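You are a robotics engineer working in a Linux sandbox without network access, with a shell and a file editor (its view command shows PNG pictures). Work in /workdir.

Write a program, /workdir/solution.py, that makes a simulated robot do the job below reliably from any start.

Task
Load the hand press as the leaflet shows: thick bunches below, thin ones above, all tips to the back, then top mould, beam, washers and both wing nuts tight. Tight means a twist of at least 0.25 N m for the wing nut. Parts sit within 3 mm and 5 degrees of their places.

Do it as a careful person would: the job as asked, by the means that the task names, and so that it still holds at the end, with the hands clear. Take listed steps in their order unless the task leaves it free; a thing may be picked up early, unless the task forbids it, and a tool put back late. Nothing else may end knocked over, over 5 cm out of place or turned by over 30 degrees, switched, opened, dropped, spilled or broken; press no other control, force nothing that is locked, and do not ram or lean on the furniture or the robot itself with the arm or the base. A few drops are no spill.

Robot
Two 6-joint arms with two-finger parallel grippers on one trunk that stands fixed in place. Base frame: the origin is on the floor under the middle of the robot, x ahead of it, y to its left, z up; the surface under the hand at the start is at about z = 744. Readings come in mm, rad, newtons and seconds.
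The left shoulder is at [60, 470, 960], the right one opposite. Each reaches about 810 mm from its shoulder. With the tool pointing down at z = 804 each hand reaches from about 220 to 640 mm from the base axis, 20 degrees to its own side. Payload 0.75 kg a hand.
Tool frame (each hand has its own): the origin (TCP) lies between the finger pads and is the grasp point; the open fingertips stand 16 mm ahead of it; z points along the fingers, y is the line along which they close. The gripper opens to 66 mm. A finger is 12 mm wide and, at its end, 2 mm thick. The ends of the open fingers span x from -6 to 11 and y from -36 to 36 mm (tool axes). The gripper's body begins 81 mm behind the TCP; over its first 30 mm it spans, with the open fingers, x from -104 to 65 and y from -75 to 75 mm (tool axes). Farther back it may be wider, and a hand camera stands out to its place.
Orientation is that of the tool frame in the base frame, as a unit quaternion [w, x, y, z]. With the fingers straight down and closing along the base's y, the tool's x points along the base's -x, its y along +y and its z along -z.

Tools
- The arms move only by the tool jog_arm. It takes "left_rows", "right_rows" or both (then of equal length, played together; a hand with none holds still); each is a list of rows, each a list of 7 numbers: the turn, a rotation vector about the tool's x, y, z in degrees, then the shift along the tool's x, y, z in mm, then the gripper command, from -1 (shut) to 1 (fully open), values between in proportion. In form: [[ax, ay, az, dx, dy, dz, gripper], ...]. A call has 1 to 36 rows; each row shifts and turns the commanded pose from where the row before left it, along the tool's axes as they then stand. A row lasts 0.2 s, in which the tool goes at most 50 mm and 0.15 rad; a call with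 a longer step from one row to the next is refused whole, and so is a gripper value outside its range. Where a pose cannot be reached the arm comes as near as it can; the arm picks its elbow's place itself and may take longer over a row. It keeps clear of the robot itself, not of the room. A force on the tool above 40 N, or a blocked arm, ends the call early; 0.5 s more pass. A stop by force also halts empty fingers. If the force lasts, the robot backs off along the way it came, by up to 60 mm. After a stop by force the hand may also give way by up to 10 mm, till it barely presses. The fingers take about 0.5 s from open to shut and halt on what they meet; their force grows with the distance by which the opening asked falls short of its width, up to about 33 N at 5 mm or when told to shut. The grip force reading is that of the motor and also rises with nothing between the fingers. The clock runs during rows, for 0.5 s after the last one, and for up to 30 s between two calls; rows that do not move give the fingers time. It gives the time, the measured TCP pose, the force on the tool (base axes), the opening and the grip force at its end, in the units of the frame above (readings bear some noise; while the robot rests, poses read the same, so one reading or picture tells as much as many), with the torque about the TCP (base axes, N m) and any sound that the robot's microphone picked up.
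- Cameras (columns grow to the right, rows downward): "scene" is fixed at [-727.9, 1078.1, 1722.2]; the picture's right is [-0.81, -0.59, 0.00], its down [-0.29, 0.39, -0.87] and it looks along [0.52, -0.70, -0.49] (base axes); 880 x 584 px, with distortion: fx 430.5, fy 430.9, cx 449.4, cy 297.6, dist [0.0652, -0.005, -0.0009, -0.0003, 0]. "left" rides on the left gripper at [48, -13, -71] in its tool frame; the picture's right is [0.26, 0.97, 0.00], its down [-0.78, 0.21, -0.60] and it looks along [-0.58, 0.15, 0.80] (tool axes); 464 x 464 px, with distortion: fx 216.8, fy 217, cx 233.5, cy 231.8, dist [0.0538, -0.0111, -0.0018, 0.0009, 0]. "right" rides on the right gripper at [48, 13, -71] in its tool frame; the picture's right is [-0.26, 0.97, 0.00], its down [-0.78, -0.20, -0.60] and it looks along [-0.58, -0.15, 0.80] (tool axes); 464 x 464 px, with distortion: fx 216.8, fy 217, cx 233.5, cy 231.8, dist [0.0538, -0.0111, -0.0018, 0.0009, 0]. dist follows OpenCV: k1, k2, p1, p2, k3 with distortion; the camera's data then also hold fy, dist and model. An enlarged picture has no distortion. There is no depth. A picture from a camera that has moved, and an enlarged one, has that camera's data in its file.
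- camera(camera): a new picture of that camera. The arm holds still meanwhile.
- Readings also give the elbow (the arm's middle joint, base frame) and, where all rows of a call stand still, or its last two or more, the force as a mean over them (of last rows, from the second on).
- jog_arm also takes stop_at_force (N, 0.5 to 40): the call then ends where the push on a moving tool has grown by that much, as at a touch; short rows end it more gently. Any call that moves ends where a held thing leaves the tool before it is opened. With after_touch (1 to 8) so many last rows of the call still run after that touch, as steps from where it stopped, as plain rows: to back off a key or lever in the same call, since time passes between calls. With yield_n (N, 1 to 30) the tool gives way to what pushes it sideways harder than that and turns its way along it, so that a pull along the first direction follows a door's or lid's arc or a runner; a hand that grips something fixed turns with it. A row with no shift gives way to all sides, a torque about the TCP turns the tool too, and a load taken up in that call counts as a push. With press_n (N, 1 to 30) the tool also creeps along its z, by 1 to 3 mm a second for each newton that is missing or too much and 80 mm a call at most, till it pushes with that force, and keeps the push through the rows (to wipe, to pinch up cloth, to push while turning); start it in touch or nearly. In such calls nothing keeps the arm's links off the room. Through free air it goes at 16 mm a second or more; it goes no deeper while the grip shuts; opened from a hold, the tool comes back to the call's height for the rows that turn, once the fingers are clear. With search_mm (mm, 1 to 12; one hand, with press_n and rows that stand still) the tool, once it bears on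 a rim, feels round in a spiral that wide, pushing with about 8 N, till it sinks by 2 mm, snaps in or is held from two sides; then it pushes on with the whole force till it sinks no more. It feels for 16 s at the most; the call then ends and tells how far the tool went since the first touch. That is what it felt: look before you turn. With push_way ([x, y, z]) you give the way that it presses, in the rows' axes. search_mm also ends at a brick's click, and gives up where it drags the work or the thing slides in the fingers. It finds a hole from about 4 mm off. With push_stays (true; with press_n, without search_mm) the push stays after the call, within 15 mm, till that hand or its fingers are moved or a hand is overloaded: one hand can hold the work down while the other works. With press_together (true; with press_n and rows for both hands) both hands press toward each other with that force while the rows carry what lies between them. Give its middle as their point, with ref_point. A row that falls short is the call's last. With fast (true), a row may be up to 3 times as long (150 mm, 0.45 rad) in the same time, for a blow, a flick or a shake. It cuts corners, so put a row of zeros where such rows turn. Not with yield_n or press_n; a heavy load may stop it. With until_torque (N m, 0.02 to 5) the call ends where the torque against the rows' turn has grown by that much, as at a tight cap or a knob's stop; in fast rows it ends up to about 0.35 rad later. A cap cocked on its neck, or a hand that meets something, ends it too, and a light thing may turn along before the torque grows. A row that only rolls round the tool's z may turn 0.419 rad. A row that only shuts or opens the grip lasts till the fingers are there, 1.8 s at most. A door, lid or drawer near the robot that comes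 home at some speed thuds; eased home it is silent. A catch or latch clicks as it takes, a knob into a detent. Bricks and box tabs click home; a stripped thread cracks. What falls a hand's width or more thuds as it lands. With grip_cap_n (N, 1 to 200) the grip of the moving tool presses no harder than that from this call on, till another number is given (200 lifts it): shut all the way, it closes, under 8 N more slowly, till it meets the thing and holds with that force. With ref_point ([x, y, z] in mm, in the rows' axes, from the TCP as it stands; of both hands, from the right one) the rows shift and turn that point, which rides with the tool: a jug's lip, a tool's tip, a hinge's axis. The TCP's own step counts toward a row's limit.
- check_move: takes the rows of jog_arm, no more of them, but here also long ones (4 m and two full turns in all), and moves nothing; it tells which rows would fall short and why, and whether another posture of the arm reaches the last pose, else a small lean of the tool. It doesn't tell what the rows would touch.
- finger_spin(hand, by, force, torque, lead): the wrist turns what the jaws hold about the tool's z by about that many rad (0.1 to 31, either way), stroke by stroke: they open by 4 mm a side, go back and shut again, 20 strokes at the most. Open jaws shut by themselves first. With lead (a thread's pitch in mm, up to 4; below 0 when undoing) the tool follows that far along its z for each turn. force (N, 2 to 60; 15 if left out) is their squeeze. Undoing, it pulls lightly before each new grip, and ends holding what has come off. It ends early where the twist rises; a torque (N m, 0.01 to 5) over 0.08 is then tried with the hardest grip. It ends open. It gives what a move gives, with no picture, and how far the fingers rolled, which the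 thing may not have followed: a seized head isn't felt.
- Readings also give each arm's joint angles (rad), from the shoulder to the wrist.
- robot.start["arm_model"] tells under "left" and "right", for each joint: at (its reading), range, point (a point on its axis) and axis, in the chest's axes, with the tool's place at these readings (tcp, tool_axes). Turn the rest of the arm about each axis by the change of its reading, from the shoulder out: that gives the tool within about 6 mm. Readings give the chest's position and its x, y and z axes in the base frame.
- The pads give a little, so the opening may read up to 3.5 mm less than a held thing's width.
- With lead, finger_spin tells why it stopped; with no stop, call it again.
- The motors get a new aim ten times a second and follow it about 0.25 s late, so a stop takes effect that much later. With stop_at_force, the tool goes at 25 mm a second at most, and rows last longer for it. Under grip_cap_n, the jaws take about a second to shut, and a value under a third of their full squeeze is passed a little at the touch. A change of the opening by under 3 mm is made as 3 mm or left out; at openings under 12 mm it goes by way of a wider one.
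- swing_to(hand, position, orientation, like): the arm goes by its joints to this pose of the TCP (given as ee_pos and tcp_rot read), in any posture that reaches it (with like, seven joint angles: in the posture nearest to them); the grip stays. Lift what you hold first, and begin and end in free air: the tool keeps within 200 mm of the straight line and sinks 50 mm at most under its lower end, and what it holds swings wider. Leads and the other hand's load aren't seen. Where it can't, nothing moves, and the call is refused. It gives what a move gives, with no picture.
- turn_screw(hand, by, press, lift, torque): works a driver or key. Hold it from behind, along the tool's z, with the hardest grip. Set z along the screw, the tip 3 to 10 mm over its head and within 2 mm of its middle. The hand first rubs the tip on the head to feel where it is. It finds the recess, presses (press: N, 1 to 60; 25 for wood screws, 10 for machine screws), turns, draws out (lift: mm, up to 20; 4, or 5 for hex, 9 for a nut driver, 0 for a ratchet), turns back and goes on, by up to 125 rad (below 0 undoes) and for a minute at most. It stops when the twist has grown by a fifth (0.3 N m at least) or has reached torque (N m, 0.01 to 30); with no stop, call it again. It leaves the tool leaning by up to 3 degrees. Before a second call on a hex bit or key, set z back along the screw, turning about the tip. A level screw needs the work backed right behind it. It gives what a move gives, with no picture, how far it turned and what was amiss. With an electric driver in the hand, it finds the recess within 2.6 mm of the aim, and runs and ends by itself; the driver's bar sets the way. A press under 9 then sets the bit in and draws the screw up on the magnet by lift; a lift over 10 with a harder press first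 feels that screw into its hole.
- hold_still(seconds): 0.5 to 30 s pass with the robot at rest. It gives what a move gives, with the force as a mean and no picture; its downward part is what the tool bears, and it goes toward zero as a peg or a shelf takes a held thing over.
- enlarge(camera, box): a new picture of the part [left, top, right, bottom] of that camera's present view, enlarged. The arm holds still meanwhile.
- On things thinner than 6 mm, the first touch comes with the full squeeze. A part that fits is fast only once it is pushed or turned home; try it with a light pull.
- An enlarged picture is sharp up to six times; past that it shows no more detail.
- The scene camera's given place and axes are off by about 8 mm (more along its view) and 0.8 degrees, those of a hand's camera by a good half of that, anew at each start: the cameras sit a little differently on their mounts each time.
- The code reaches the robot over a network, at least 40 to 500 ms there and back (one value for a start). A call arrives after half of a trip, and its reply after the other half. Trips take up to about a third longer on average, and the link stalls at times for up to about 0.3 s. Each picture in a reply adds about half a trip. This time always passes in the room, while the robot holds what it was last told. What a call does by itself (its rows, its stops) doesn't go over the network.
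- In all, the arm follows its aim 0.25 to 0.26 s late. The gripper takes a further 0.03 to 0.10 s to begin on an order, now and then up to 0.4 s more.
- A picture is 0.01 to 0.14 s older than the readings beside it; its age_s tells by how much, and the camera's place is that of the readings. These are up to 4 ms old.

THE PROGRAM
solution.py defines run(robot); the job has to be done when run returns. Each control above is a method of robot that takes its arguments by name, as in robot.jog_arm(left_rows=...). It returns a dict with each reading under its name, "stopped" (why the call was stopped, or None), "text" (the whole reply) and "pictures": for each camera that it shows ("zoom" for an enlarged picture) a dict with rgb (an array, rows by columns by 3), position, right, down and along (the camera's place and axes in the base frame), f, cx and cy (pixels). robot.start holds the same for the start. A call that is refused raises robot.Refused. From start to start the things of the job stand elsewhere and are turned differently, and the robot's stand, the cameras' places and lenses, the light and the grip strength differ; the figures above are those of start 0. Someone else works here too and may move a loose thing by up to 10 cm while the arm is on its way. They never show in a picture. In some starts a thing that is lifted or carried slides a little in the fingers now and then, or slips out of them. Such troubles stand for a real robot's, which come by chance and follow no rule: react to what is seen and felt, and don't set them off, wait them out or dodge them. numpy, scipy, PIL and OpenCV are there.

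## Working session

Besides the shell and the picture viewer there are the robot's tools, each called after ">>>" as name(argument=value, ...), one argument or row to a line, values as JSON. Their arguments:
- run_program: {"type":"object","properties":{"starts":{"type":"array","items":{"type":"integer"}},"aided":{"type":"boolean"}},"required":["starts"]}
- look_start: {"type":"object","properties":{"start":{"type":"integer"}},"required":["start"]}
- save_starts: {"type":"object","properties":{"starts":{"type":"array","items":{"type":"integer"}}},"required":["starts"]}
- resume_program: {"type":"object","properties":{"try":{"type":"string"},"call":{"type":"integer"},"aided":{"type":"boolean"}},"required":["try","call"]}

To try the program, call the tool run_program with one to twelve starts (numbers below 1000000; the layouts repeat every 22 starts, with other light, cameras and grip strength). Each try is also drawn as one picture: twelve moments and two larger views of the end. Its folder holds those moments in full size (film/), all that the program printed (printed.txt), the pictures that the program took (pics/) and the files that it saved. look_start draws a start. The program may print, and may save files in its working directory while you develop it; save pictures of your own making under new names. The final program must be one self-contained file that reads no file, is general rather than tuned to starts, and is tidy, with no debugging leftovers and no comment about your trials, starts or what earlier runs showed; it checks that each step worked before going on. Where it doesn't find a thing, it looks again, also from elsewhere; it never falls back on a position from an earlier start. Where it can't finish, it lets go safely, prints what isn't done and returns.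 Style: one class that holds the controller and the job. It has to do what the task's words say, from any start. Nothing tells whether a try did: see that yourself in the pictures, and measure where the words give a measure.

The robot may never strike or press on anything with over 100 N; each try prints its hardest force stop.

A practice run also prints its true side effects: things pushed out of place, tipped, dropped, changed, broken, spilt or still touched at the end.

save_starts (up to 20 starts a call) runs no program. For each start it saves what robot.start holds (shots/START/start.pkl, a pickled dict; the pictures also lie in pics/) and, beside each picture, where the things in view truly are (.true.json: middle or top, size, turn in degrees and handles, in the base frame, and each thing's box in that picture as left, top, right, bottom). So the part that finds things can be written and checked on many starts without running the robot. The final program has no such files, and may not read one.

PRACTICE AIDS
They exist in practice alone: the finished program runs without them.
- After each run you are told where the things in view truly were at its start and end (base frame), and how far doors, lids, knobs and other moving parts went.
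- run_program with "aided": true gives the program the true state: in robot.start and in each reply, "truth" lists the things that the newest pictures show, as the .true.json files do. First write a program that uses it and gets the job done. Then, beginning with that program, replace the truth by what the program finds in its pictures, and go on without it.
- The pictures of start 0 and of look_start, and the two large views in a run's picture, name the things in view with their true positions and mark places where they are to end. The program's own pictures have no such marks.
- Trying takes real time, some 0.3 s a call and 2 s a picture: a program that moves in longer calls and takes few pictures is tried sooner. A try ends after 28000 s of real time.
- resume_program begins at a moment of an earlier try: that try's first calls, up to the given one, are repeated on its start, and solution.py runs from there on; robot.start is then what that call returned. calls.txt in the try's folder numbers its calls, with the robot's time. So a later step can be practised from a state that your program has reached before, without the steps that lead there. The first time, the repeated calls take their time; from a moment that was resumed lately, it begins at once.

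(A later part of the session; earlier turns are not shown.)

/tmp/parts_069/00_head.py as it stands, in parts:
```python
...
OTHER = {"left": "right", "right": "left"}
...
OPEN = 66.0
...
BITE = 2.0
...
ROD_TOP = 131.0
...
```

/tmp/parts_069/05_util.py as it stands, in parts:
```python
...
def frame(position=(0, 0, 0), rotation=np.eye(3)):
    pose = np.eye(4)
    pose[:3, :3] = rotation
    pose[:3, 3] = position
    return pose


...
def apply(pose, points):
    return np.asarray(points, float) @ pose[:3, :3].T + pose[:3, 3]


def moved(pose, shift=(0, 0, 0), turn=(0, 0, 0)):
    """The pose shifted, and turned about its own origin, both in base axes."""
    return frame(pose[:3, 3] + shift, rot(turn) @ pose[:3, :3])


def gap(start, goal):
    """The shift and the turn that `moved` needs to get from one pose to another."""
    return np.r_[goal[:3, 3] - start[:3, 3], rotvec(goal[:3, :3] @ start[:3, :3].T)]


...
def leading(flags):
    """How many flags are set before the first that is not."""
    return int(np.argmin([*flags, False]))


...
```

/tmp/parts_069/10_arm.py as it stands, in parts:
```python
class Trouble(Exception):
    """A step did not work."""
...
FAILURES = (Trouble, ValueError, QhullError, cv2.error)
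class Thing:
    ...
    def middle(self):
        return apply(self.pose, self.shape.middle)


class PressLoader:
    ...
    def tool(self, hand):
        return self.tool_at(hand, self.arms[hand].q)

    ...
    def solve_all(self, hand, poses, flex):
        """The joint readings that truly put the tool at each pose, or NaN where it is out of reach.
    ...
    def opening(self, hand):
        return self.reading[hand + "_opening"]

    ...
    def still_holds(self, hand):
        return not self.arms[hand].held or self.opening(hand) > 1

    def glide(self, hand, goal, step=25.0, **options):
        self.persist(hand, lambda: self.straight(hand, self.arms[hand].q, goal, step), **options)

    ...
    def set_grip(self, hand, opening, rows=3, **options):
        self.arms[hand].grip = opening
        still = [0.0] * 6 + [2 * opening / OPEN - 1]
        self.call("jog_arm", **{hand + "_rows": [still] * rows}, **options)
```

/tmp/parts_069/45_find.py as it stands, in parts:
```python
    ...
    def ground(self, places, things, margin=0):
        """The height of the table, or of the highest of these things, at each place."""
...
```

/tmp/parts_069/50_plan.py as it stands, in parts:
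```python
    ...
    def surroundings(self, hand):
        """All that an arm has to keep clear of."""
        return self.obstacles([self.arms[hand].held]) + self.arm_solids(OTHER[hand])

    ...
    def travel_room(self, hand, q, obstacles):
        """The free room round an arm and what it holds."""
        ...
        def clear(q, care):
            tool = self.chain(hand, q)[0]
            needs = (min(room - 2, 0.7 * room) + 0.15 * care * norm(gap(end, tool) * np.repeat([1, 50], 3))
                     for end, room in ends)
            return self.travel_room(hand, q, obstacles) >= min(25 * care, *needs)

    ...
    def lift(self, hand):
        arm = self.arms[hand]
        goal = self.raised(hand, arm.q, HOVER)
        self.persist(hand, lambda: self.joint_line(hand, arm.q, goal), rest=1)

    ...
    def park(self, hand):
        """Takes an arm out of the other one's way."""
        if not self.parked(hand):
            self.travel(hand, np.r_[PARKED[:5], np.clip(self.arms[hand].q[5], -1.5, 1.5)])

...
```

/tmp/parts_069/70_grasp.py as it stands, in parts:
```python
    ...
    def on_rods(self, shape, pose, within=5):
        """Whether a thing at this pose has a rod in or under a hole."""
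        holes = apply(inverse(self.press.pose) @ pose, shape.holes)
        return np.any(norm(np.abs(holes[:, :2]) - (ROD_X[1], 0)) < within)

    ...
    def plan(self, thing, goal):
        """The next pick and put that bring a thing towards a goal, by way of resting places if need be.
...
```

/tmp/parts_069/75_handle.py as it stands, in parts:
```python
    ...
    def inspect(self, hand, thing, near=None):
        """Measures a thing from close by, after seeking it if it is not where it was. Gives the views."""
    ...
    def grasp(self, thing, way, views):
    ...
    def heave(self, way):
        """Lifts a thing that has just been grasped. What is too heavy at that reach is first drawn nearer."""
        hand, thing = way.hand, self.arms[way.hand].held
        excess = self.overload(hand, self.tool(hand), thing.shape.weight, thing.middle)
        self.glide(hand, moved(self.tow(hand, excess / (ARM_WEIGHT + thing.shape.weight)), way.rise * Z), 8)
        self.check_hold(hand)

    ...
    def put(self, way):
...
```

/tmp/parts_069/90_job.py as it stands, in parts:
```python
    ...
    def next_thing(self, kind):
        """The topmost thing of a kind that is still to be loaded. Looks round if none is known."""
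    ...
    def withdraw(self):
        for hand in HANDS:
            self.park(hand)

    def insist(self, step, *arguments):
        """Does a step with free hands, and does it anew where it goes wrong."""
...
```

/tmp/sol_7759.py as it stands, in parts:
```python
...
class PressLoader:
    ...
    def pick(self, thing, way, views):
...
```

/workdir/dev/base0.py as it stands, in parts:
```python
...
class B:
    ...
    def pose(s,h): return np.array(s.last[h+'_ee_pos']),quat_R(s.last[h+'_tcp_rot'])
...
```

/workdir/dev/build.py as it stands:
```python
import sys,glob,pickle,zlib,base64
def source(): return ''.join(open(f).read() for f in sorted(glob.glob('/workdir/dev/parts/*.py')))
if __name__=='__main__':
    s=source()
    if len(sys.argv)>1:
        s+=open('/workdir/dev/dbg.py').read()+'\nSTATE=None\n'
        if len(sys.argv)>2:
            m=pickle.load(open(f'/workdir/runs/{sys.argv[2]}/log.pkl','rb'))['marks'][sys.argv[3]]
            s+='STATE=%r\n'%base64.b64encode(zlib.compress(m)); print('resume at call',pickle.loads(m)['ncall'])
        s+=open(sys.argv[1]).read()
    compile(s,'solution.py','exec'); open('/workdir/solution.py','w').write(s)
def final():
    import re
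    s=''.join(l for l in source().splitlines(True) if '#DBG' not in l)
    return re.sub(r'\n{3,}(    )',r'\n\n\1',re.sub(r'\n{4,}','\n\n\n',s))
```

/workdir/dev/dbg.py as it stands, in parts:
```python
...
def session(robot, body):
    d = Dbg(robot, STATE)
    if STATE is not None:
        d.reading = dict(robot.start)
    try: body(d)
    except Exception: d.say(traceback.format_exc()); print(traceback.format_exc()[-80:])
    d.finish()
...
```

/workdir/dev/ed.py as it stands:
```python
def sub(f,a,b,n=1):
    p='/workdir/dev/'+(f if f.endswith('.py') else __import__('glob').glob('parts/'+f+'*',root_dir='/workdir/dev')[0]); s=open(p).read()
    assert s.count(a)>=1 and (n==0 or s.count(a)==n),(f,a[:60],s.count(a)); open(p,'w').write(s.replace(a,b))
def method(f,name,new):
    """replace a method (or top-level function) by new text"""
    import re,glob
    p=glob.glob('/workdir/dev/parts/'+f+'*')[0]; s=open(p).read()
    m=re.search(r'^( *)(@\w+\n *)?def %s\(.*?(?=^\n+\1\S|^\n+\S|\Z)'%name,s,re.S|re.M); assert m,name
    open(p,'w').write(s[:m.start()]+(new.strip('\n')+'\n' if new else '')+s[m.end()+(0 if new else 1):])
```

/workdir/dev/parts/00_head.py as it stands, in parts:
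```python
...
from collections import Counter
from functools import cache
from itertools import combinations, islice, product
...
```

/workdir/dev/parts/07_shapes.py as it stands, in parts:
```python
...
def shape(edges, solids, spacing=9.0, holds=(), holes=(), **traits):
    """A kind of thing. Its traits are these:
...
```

```bash
cd /workdir/dev; ls ../runs/069_start130/pics | tail -8; cat q3.py; sed -n '/def solve_all/,/def solve(/p' parts/10_arm.py
```

```text
666_zoom.json
666_zoom.png
669_right.json
669_right.png
680_zoom.json
680_zoom.png
681_zoom.json
681_zoom.png
import cv2,glob,sys,os,numpy as np
F={int(os.path.basename(f).split('_')[0]):f for f in glob.glob(f'/workdir/runs/{sys.argv[1]}/pics/*.png')}
lo,hi=map(int,sys.argv[2:4]); S=int(sys.argv[5]) if len(sys.argv)>5 else 300; I=[]
for n in sorted(F):
    if lo<=n<=hi:
        im=cv2.resize(cv2.imread(F[n]),(S,S),interpolation=cv2.INTER_AREA); cv2.putText(im,str(n),(4,20),0,.7,(255,255,0),2); I.append(im)
c=1800//S
while len(I)%c: I.append(0*I[0])
cv2.imwrite(sys.argv[4],np.vstack([np.hstack(I[k:k+c]) for k in range(0,len(I),c)]))
    def solve_all(self, hand, poses, flex):
        """The joint readings that truly put the tool at each pose, or NaN where it is out of reach.

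        The sign of `flex` says which way the wrist is to be bent.
        """
        arm, sign, flex = self.arms[hand], -SIDE[hand], np.sign(flex)
        poses = inverse(self.base_error(hand, arm.error)) @ poses
        wrist = poses[:, :3, 3] - WRIST * poses[:, :3, 2] - arm.shoulder
        upper, crank = norm(UPPER_ARM), np.arctan2(UPPER_ARM[0], UPPER_ARM[2])
        cosine = np.clip((norm(wrist) ** 2 - upper ** 2 - FOREARM ** 2) / (2 * upper * FOREARM), -1, 1)
        bend, waist = np.arccos(cosine), heading(wrist.T)
        lean = (np.arctan2(norm(wrist[:, :2]), wrist[:, 2])
                - np.arctan2(FOREARM * np.sin(bend), upper + FOREARM * cosine))
        m = Rotation.from_euler("zy", -np.c_[waist, lean + bend]).as_matrix() @ poses[:, :3, :3]
        q = np.c_[sign * waist, lean - crank, bend + crank, sign * heading(flex * m[:, :, 2].T),
                  flex * np.arccos(np.clip(m[:, 2, 2], -1, 1)),
                  sign * np.arctan2(flex * m[:, 2, 1], -flex * m[:, 2, 0])] - arm.error[:6]
        within = np.all((q > arm.limits[:, 0]) & (q < arm.limits[:, 1]), 1)
        q[~within | (np.abs(cosine) > 0.997) | (flex * q[:, 4] < 0.15)] = np.nan
        return q

    def solve(self, hand, pose, flex=1):
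```

```bash
cd /workdir/dev; sed -n 205,232p parts/10_arm.py; tail -42 ../runs/069_start130/calls.txt | head -26 | cut -c1-100 | tr '\n' ';'; ls ../runs/069_start130/ ../runs/069_start130/film; python3 q3.py 069_start130 655 690 /tmp/a.png 300
```

```text
                way[1:3] = np.where(step[1:3] != 0, way[1:3], 0.7 * way[2:0:-1])
            ways.append(way)
        return np.array(ways)

    def joint_line(self, hand, start, goal, count=None):
        """A straight path in joint space, in steps that fit into jog rows."""
        return list(np.linspace(start, goal, (count or self.row_count(hand, start, goal)) + 1)[1:])

    def row_count(self, hand, start, goal):
        poses = [self.chain(hand, q)[0] for q in np.linspace(start, goal, 7)]
        steps = np.array([gap(a, b) for a, b in zip(poses, poses[1:])])
        return int(6 * max(norm(steps[:, :3]).max() / 26, norm(steps[:, 3:]).max() / 0.1)) + 1


    def straight(self, hand, start, goal, step=25.0):
        """A straight path of the tool from joint angles to a pose."""
        begin, path = self.tool_at(hand, start), [start]
        way = gap(begin, goal)
        count = int(max(norm(way[:3]) / step, norm(way[3:]) / 0.08)) + 1
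        for share in np.arange(1, count + 1) / count:
            q = self.solve(hand, blend(begin, goal, share), start[4])
                raise Trouble("a pose is out of reach")
            path.append(q)
        return path[1:]

    def persist(self, hand, find_path, **options):
        """Follows a path. After a stop, as by the joints' friction, it finds the path anew and goes slower."""
605 1401.6 s jog_arm;606 1408.5 s jog_arm;607 1408.8 s enlarge;608 1417.0 s jog_arm;609 1418.2 s jog_arm;610 1418.5 s enlarge;611 1419.9 s jog_arm;612 1424.6 s jog_arm;613 1424.8 s camera;614 1426.4 s jog_arm;615 1427.6 s jog_arm;616 1428.8 s jog_arm;617 1430.2 s jog_arm;618 1431.3 s jog_arm;619 1432.5 s jog_arm;620 1434.3 s jog_arm;621 1438.7 s jog_arm;622 1445.4 s jog_arm;623 1446.6 s jog_arm;624 1446.9 s enlarge;625 1447.3 s enlarge;626 1448.9 s jog_arm;627 1455.3 s jog_arm;628 1459.5 s jog_arm;629 1461.1 s jog_arm;630 1462.6 s jog_arm;../runs/069_start130/:
calls.txt
film
film.png
pics
printed.txt
solution.py

../runs/069_start130/film:
00_0s.png
01_39s.png
02_105s.png
03_161s.png
04_239s.png
05_331s.png
06_528s.png
07_732s.png
08_954s.png
09_1118s.png
10_1306s.png
11_1487s.png
```

View /tmp/a.png

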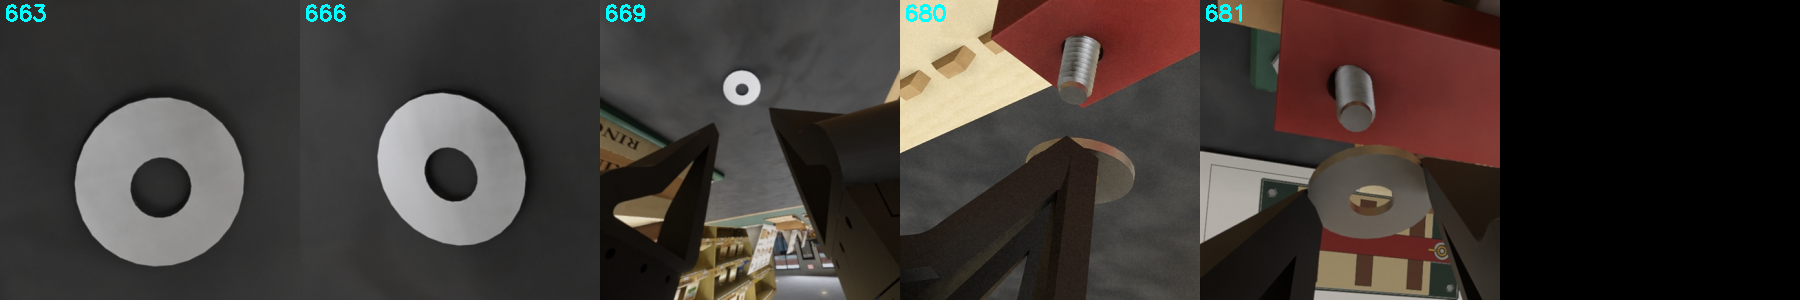

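View /workdir/runs/069_start130/film.png

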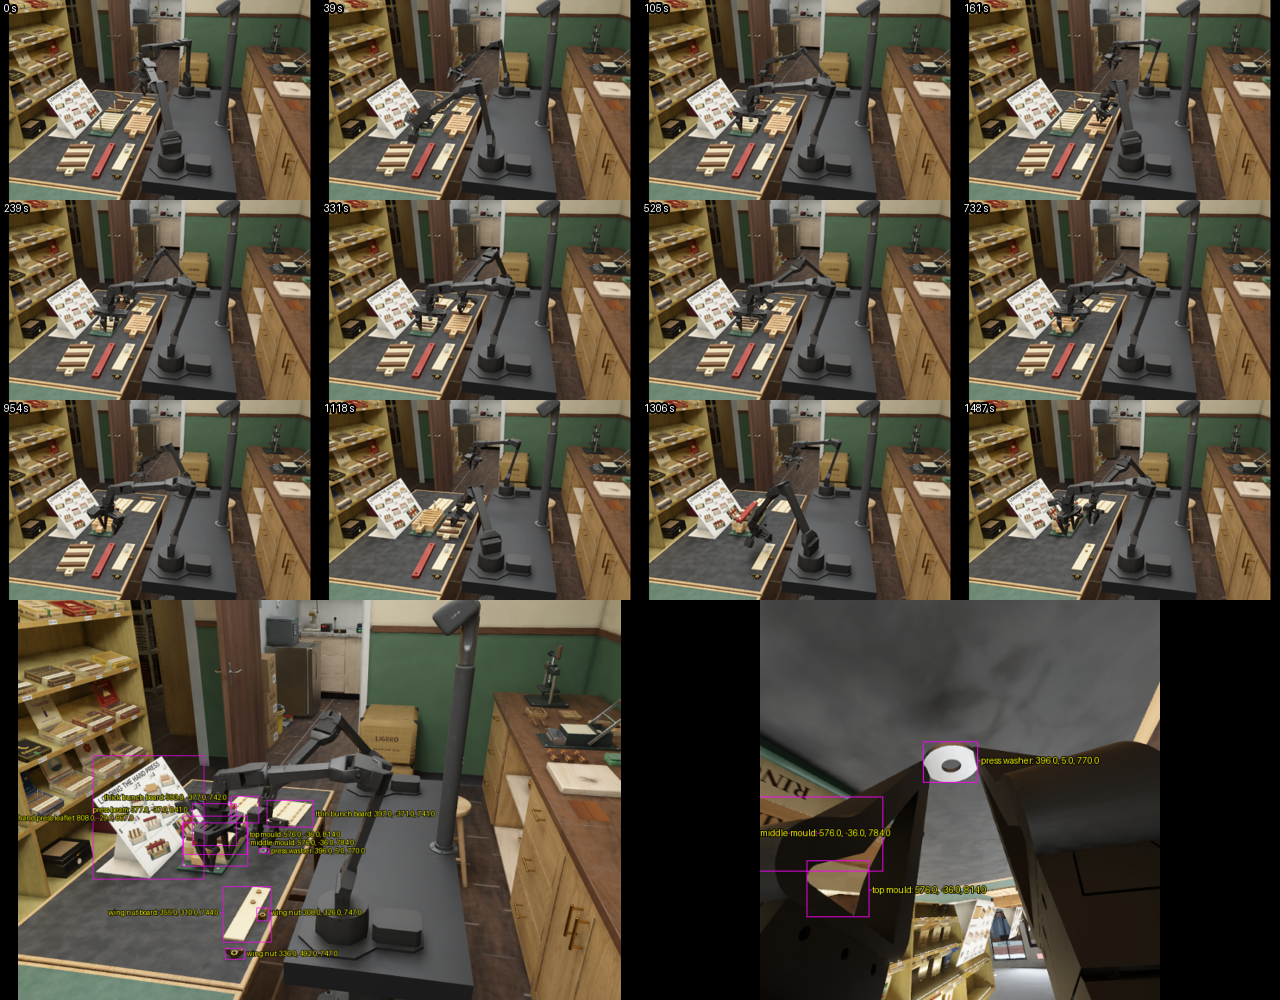

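```bash
cd /workdir/dev; sed -n 1,59p parts/50_plan.py; grep -n "FAILURES =" -B6 -A2 parts/*.py | cut -d- -f3- | head -14; grep -n "def leading" -A4 parts/05*
```

```text
    # ------------------------------------------------------------------ keeping clear

    def obstacles(self, skip=()):
        return [body for thing in self.things if thing not in skip
                for body in placed(thing.shape.solids, thing.pose)]

    def surroundings(self, hand):
        """All that an arm has to keep clear of."""
        return self.obstacles([self.arms[hand].held]) + self.arm_solids(OTHER[hand])

    @staticmethod
    def clearance(points, obstacles, enough=40.0):
        """How near the points come to the obstacles."""
        gaps = ([body.bounds for body in obstacles] - np.r_[points.max(0), -points.min(0)]).max(1)
        for k in np.argsort(gaps):
            if gaps[k] > max(enough, 0):
                break
            enough = min(enough, distance(obstacles[k], points).min())
        return enough

    @staticmethod
    def hand_solids(tool, opening):
        return [*placed([FINGER], tool @ frame(Y * opening / 2)),
                *placed([FINGER], tool @ frame(-Y * opening / 2, np.diag([1, -1, 1]))), *placed(PALM, tool)]

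    @staticmethod
    def fingers(opening):
        finger = FINGER_SKIN + Y * opening / 2
        return np.vstack([finger, finger * [1, -1, 1]])

    def arm_solids(self, hand):
        _, points, axes = self.chain(hand, self.arms[hand].q)
        along = unit(points[3] - points[2])
        forearm = frame(points[2], np.column_stack([np.cross(axes[2], along), axes[2], along]))
        return self.hand_solids(self.tool(hand), self.opening(hand)) + placed([FOREARM_SOLID], forearm)

    def arm_room(self, hand, q, opening, obstacles):
        """The free room round an arm. Its bulky parts need more of it than its fingers."""
        tool = self.tool_at(hand, q)
        read, joints, _ = self.chain(hand, q)
        fingers, palm = apply(tool, self.fingers(opening)), apply(tool, PALM_SKIN)
        rods = apply(inverse(tool) @ self.press.pose, RODS)
        rods[:, 1] = np.abs(rods[:, 1])
        return min(self.clearance(rods - Y * opening / 2, [FINGER]) - 10, self.clearance(rods, PALM) - 11,
                   self.clearance(fingers, obstacles), 3 * (fingers[:, 2].min() - self.table),
                   self.clearance(palm, obstacles) - 4, palm[:, 2].min() - self.table - 4,
                   distance(PLATFORM, apply(read, np.vstack([PALM_SKIN, self.fingers(opening)]))).min() - 8,
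                   self.clearance(np.linspace(*joints[2:4], 7), obstacles, 90) - 50,
                   norm(palm[:, :2] - joints[0, :2]).min() - 85)

    def travel_room(self, hand, q, obstacles):
        """The free room round an arm and what it holds."""
        arm = self.arms[hand]
        least = self.arm_room(hand, q, max(arm.grip, self.opening(hand)), obstacles)
        if arm.held:
            load = apply(self.tool_at(hand, q) @ arm.hold, arm.held.shape.skin)
            least = min(least, self.clearance(load, [*obstacles, PLATFORM]), load[:, 2].min() - self.table)
        return least

class Trouble(Exception):
    """A step did not work."""


# A step also fails where its pictures show too little for a fit to have a solution.
parts/10_arm.py:7:FAILURES = (Trouble, ValueError, QhullError, cv2.error)


100:def leading(flags):
101-    """How many flags are set before the first that is not."""
102-    return int(np.argmin([*flags, False]))
103-
104-
```

```bash
cd /workdir/dev; cat > e8.py <<'EOF'
from ed import *
sub('00','from functools import cache','from contextlib import suppress\nfrom functools import cache')
method('75','let_go','''
    def lay_back(self, hand):
        """Lays a held thing back where it was taken from."""
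        arm = self.arms[hand]
        if self.on_rods(arm.held.shape, arm.held.pose, 12):
            self.lift(hand)
        self.park(OTHER[hand])
        self.put(arm.way)

    def set_down(self, hand):
        """Lowers a held thing where it is, as far as the reach and the room allow."""
        tools, obstacles = [moved(self.tool(hand), -depth * Z) for depth in range(0, 300, 3)], self.surroundings(hand)
        steps = leading(not np.isnan(q[0]) and self.travel_room(hand, q, obstacles) > -BITE
                        for q in self.solve_all(hand, np.array(tools[1:]), self.arms[hand].q[4]))
        self.glide(hand, tools[steps], 6, rest=1)

    def let_go(self, hand):
        """Puts down whatever a hand still holds, unless it is on the rods, and lifts the hand clear."""
        arm, thing = self.arms[hand], self.arms[hand].held
        if thing and self.on_rods(thing.shape, thing.pose, 12) and thing.pose[2, 3] < self.table + ROD_TOP - 1.3:
            arm.held = None
        for way_down in (self.lay_back, self.lay_back, self.lay_back, self.set_down):
            if arm.held and self.still_holds(hand):
                with suppress(*FAILURES):
                    way_down(hand)
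        if arm.held:
            below = self.ground(thing.middle[None], [other for other in self.things if other is not thing])
            thing.pose = moved(thing.pose, (below - apply(thing.pose, thing.shape.skin)[:, 2].min()) * Z)
        arm.held, arm.load = None, 0.0
        if arm.grip < 23:
            self.set_grip(hand, min(self.opening(hand) + 14, OPEN), 1, grip_cap_n=200)
            self.lift(hand)
''')
EOF
python3 e8.py; tail -5 parts/75*; head -4 parts/80*; sed -n '/def call/,/def drive/p' parts/10_arm.py; cat > t19.py <<'EOF'
LAST=99
def job(s):
    real=s.lay_back
    for kind,place,spoil in (('washer',(-131,0,116),1),('beam',(0,0,96),1),('thin bunch',(-87.5,0,35.5),1),('wing nut',(-131,0,127.5),1),('washer',(-131,0,116),0)):
        th=s.next_thing(kind); goal=s.press.pose@frame(place)
        def step():
            m=s.plan(th,goal); s.park(OTHER[m.pick.hand]); V=s.inspect(m.pick.hand,th,m.pick.over); w=s.plan(th,goal).pick
            s.park(OTHER[w.hand]); s.grasp(th,w,V); s.heave(w); return w
        w=s.insist(step)
        def bad(hand): raise Trouble('test')
        s.lay_back=bad if spoil else real
        sg=s.set_grip
        def grip(*a,**k): print(kind,spoil,'opens',gap(w.pose@w.hold.pose,s.tool(w.hand))[:3]); sg(*a,**k)
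        s.set_grip=grip; s.let_go(w.hand); del s.set_grip; s.lay_back=real
        s.inspect(w.hand,th); print('  lies',gap(w.pose,th.pose)[:3],s.arms[w.hand].held)
    s.withdraw()
def run(robot): session(robot,job)
EOF
python3 build.py t19.py 067_start116 0
```

```text
            thing.pose = moved(thing.pose, (below - apply(thing.pose, thing.shape.skin)[:, 2].min()) * Z)
        arm.held, arm.load = None, 0.0
        if arm.grip < 23:
            self.set_grip(hand, min(self.opening(hand) + 14, OPEN), 1, grip_cap_n=200)
            self.lift(hand)

    # ------------------------------------------------------------------ screwing

    def easy_steps(self, hand, q, obstacles, opening):
    def call(self, name, **arguments):
        try:
            reply = getattr(self.robot, name)(**arguments)
        except self.robot.Refused as refusal:
            raise Trouble(str(refusal)) from refusal
        if "left_ee_pos" in reply:
            self.reading = reply
            for hand, arm in self.arms.items():
                arm.q = self.read_joints(hand)
                if arm.held:
                    arm.held.pose = self.tool(hand) @ arm.hold
        return reply

    def opening(self, hand):
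        return self.reading[hand + "_opening"]

    def row(self, hand, pose):
        """The jog row that takes a hand's commanded pose to this one."""
        arm = self.arms[hand]
        step = inverse(arm.command) @ pose
        turn, shift = np.degrees(rotvec(step)).round(1), step[:3, 3].round(1)
        arm.command = arm.command @ frame(shift, rot(np.radians(turn)))
        return np.r_[turn, shift, 2 * arm.grip / OPEN - 1].tolist()

    def drive(self, aims, **options):
resume at call 32
```

>>> resume_program(
  try="067_start116",
  call=32,
)

```text
start 116: the program ran to its end; ended at 238 s after 106 calls; force stops 0; side effects: none; picture: runs/070_start116/film.png
truly, at the start (base frame, mm): middle mould middle [368.0, 18.0, 761.0], turned 121.0 degrees; top mould middle [579.0, 500.0, 765.0], turned -98.0 degrees; press beam middle [411.0, 437.0, 758.0], turned 100.0 degrees; thick bunch middle [586.0, -178.0, 766.0], turned 9.0 degrees; thick bunch middle [686.0, -163.0, 758.0], turned -82.0 degrees; thick bunch middle [597.0, -249.0, 766.0], turned -171.0 degrees; thick bunch middle [602.0, -285.0, 766.0], turned 9.0 degrees; thick bunch middle [634.0, -446.0, 758.0], turned -147.0 degrees; thick bunch middle [613.0, -356.0, 766.0], turned -171.0 degrees; thin bunch middle [418.0, -202.0, 764.0], turned -175.0 degrees; thin bunch middle [421.0, -238.0, 764.0], turned 5.0 degrees; thin bunch middle [424.0, -274.0, 764.0], turned 5.0 degrees; thin bunch middle [472.0, -448.0, 756.0], turned 174.0 degrees; thin bunch middle [431.0, -346.0, 764.0], turned 5.0 degrees; thin bunch middle [434.0, -382.0, 764.0], turned 5.0 degrees; press washer middle [307.0, 304.0, 765.0], turned -93.0 degrees
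truly, at the end (base frame, mm): middle mould middle [368.0, 18.0, 761.0], turned 121.0 degrees; top mould middle [579.0, 500.0, 765.0], turned -98.0 degrees; press beam middle [410.0, 436.0, 758.0], turned 101.0 degrees; thick bunch middle [586.0, -178.0, 766.0], turned 9.0 degrees; thick bunch middle [686.0, -163.0, 758.0], turned -82.0 degrees; thick bunch middle [597.0, -249.0, 766.0], turned -171.0 degrees; thick bunch middle [602.0, -285.0, 766.0], turned 9.0 degrees; thick bunch middle [634.0, -446.0, 758.0], turned -147.0 degrees; thick bunch middle [613.0, -356.0, 766.0], turned -171.0 degrees; thin bunch middle [418.0, -203.0, 764.0], turned -175.0 degrees; thin bunch middle [421.0, -238.0, 764.0], turned 5.0 degrees; thin bunch middle [424.0, -274.0, 764.0], turned 5.0 degrees; thin bunch middle [472.0, -448.0, 756.0], turned 174.0 degrees; thin bunch middle [431.0, -346.0, 764.0], turned 5.0 degrees; thin bunch middle [432.0, -382.0, 764.0], turned 5.0 degrees; press washer middle [306.0, 305.0, 765.0], turned -98.0 degrees
washer 1 opens [ 0.09 -0.11 -3.78]
  lies [-0.31 -0.36 -0.06] None
beam 1 opens [-0.42 -0.22  1.82]
  lies [-0.83 -0.77  1.17] None
thin bunch 1 opens [-2.15  0.14  6.84]
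  lies [-1.19 -0.1   0.05] None
wing nut 1 opens [0.17 0.56 1.86]
  lies [0.32 0.81 0.12] None
washer 0 opens [-0.2   0.47 -0.61]
  lies [-1.12  0.74 -0.37] None
```

```bash
cd /workdir/dev; cat > fin.py <<'EOF'
import build,sys; s=build.final(); open('/workdir/solution.py','w').write(s); open(f'/tmp/final_{sys.argv[1]}.py','w').write(s)
import ast,re
from collections import Counter
t=ast.parse(s); W=Counter(re.findall(r'[A-Za-z_]\w*',s))
names=[n.name for n in ast.walk(t) if isinstance(n,(ast.FunctionDef,ast.ClassDef))]+[x.id for n in t.body if isinstance(n,ast.Assign) for x in ast.walk(n.targets[0]) if isinstance(x,ast.Name)]+[(a.asname or a.name) for n in t.body if isinstance(n,(ast.Import,ast.ImportFrom)) for a in n.names]
print('unused',[n for n in names if W[n]<2]); print('long',[i+1 for i,l in enumerate(s.split('\n')) if len(l)>120]); print(re.findall(r'say\(|mark\(|DBG|\bopen\(|self\.cover',s), len(s.split('\n')))
for f in ast.walk(t):
    if isinstance(f,ast.FunctionDef):
        st={n.id for n in ast.walk(f) if isinstance(n,ast.Name) and isinstance(n.ctx,ast.Store)}|{a.arg for a in f.args.args}; ld={n.id for n in ast.walk(f) if isinstance(n,ast.Name) and isinstance(n.ctx,ast.Load)}
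        if st-ld-{'_','self'}: print(f.name,st-ld)
g={}; exec(s,g); meth=set(dir(g['PressLoader'])); print(set(re.findall(r'self\.(\w+)\(',s))-meth)
EOF
python3 fin.py 071; cp -r parts /tmp/parts_071
```

```text
unused []
long []
[] 2308
set()
```

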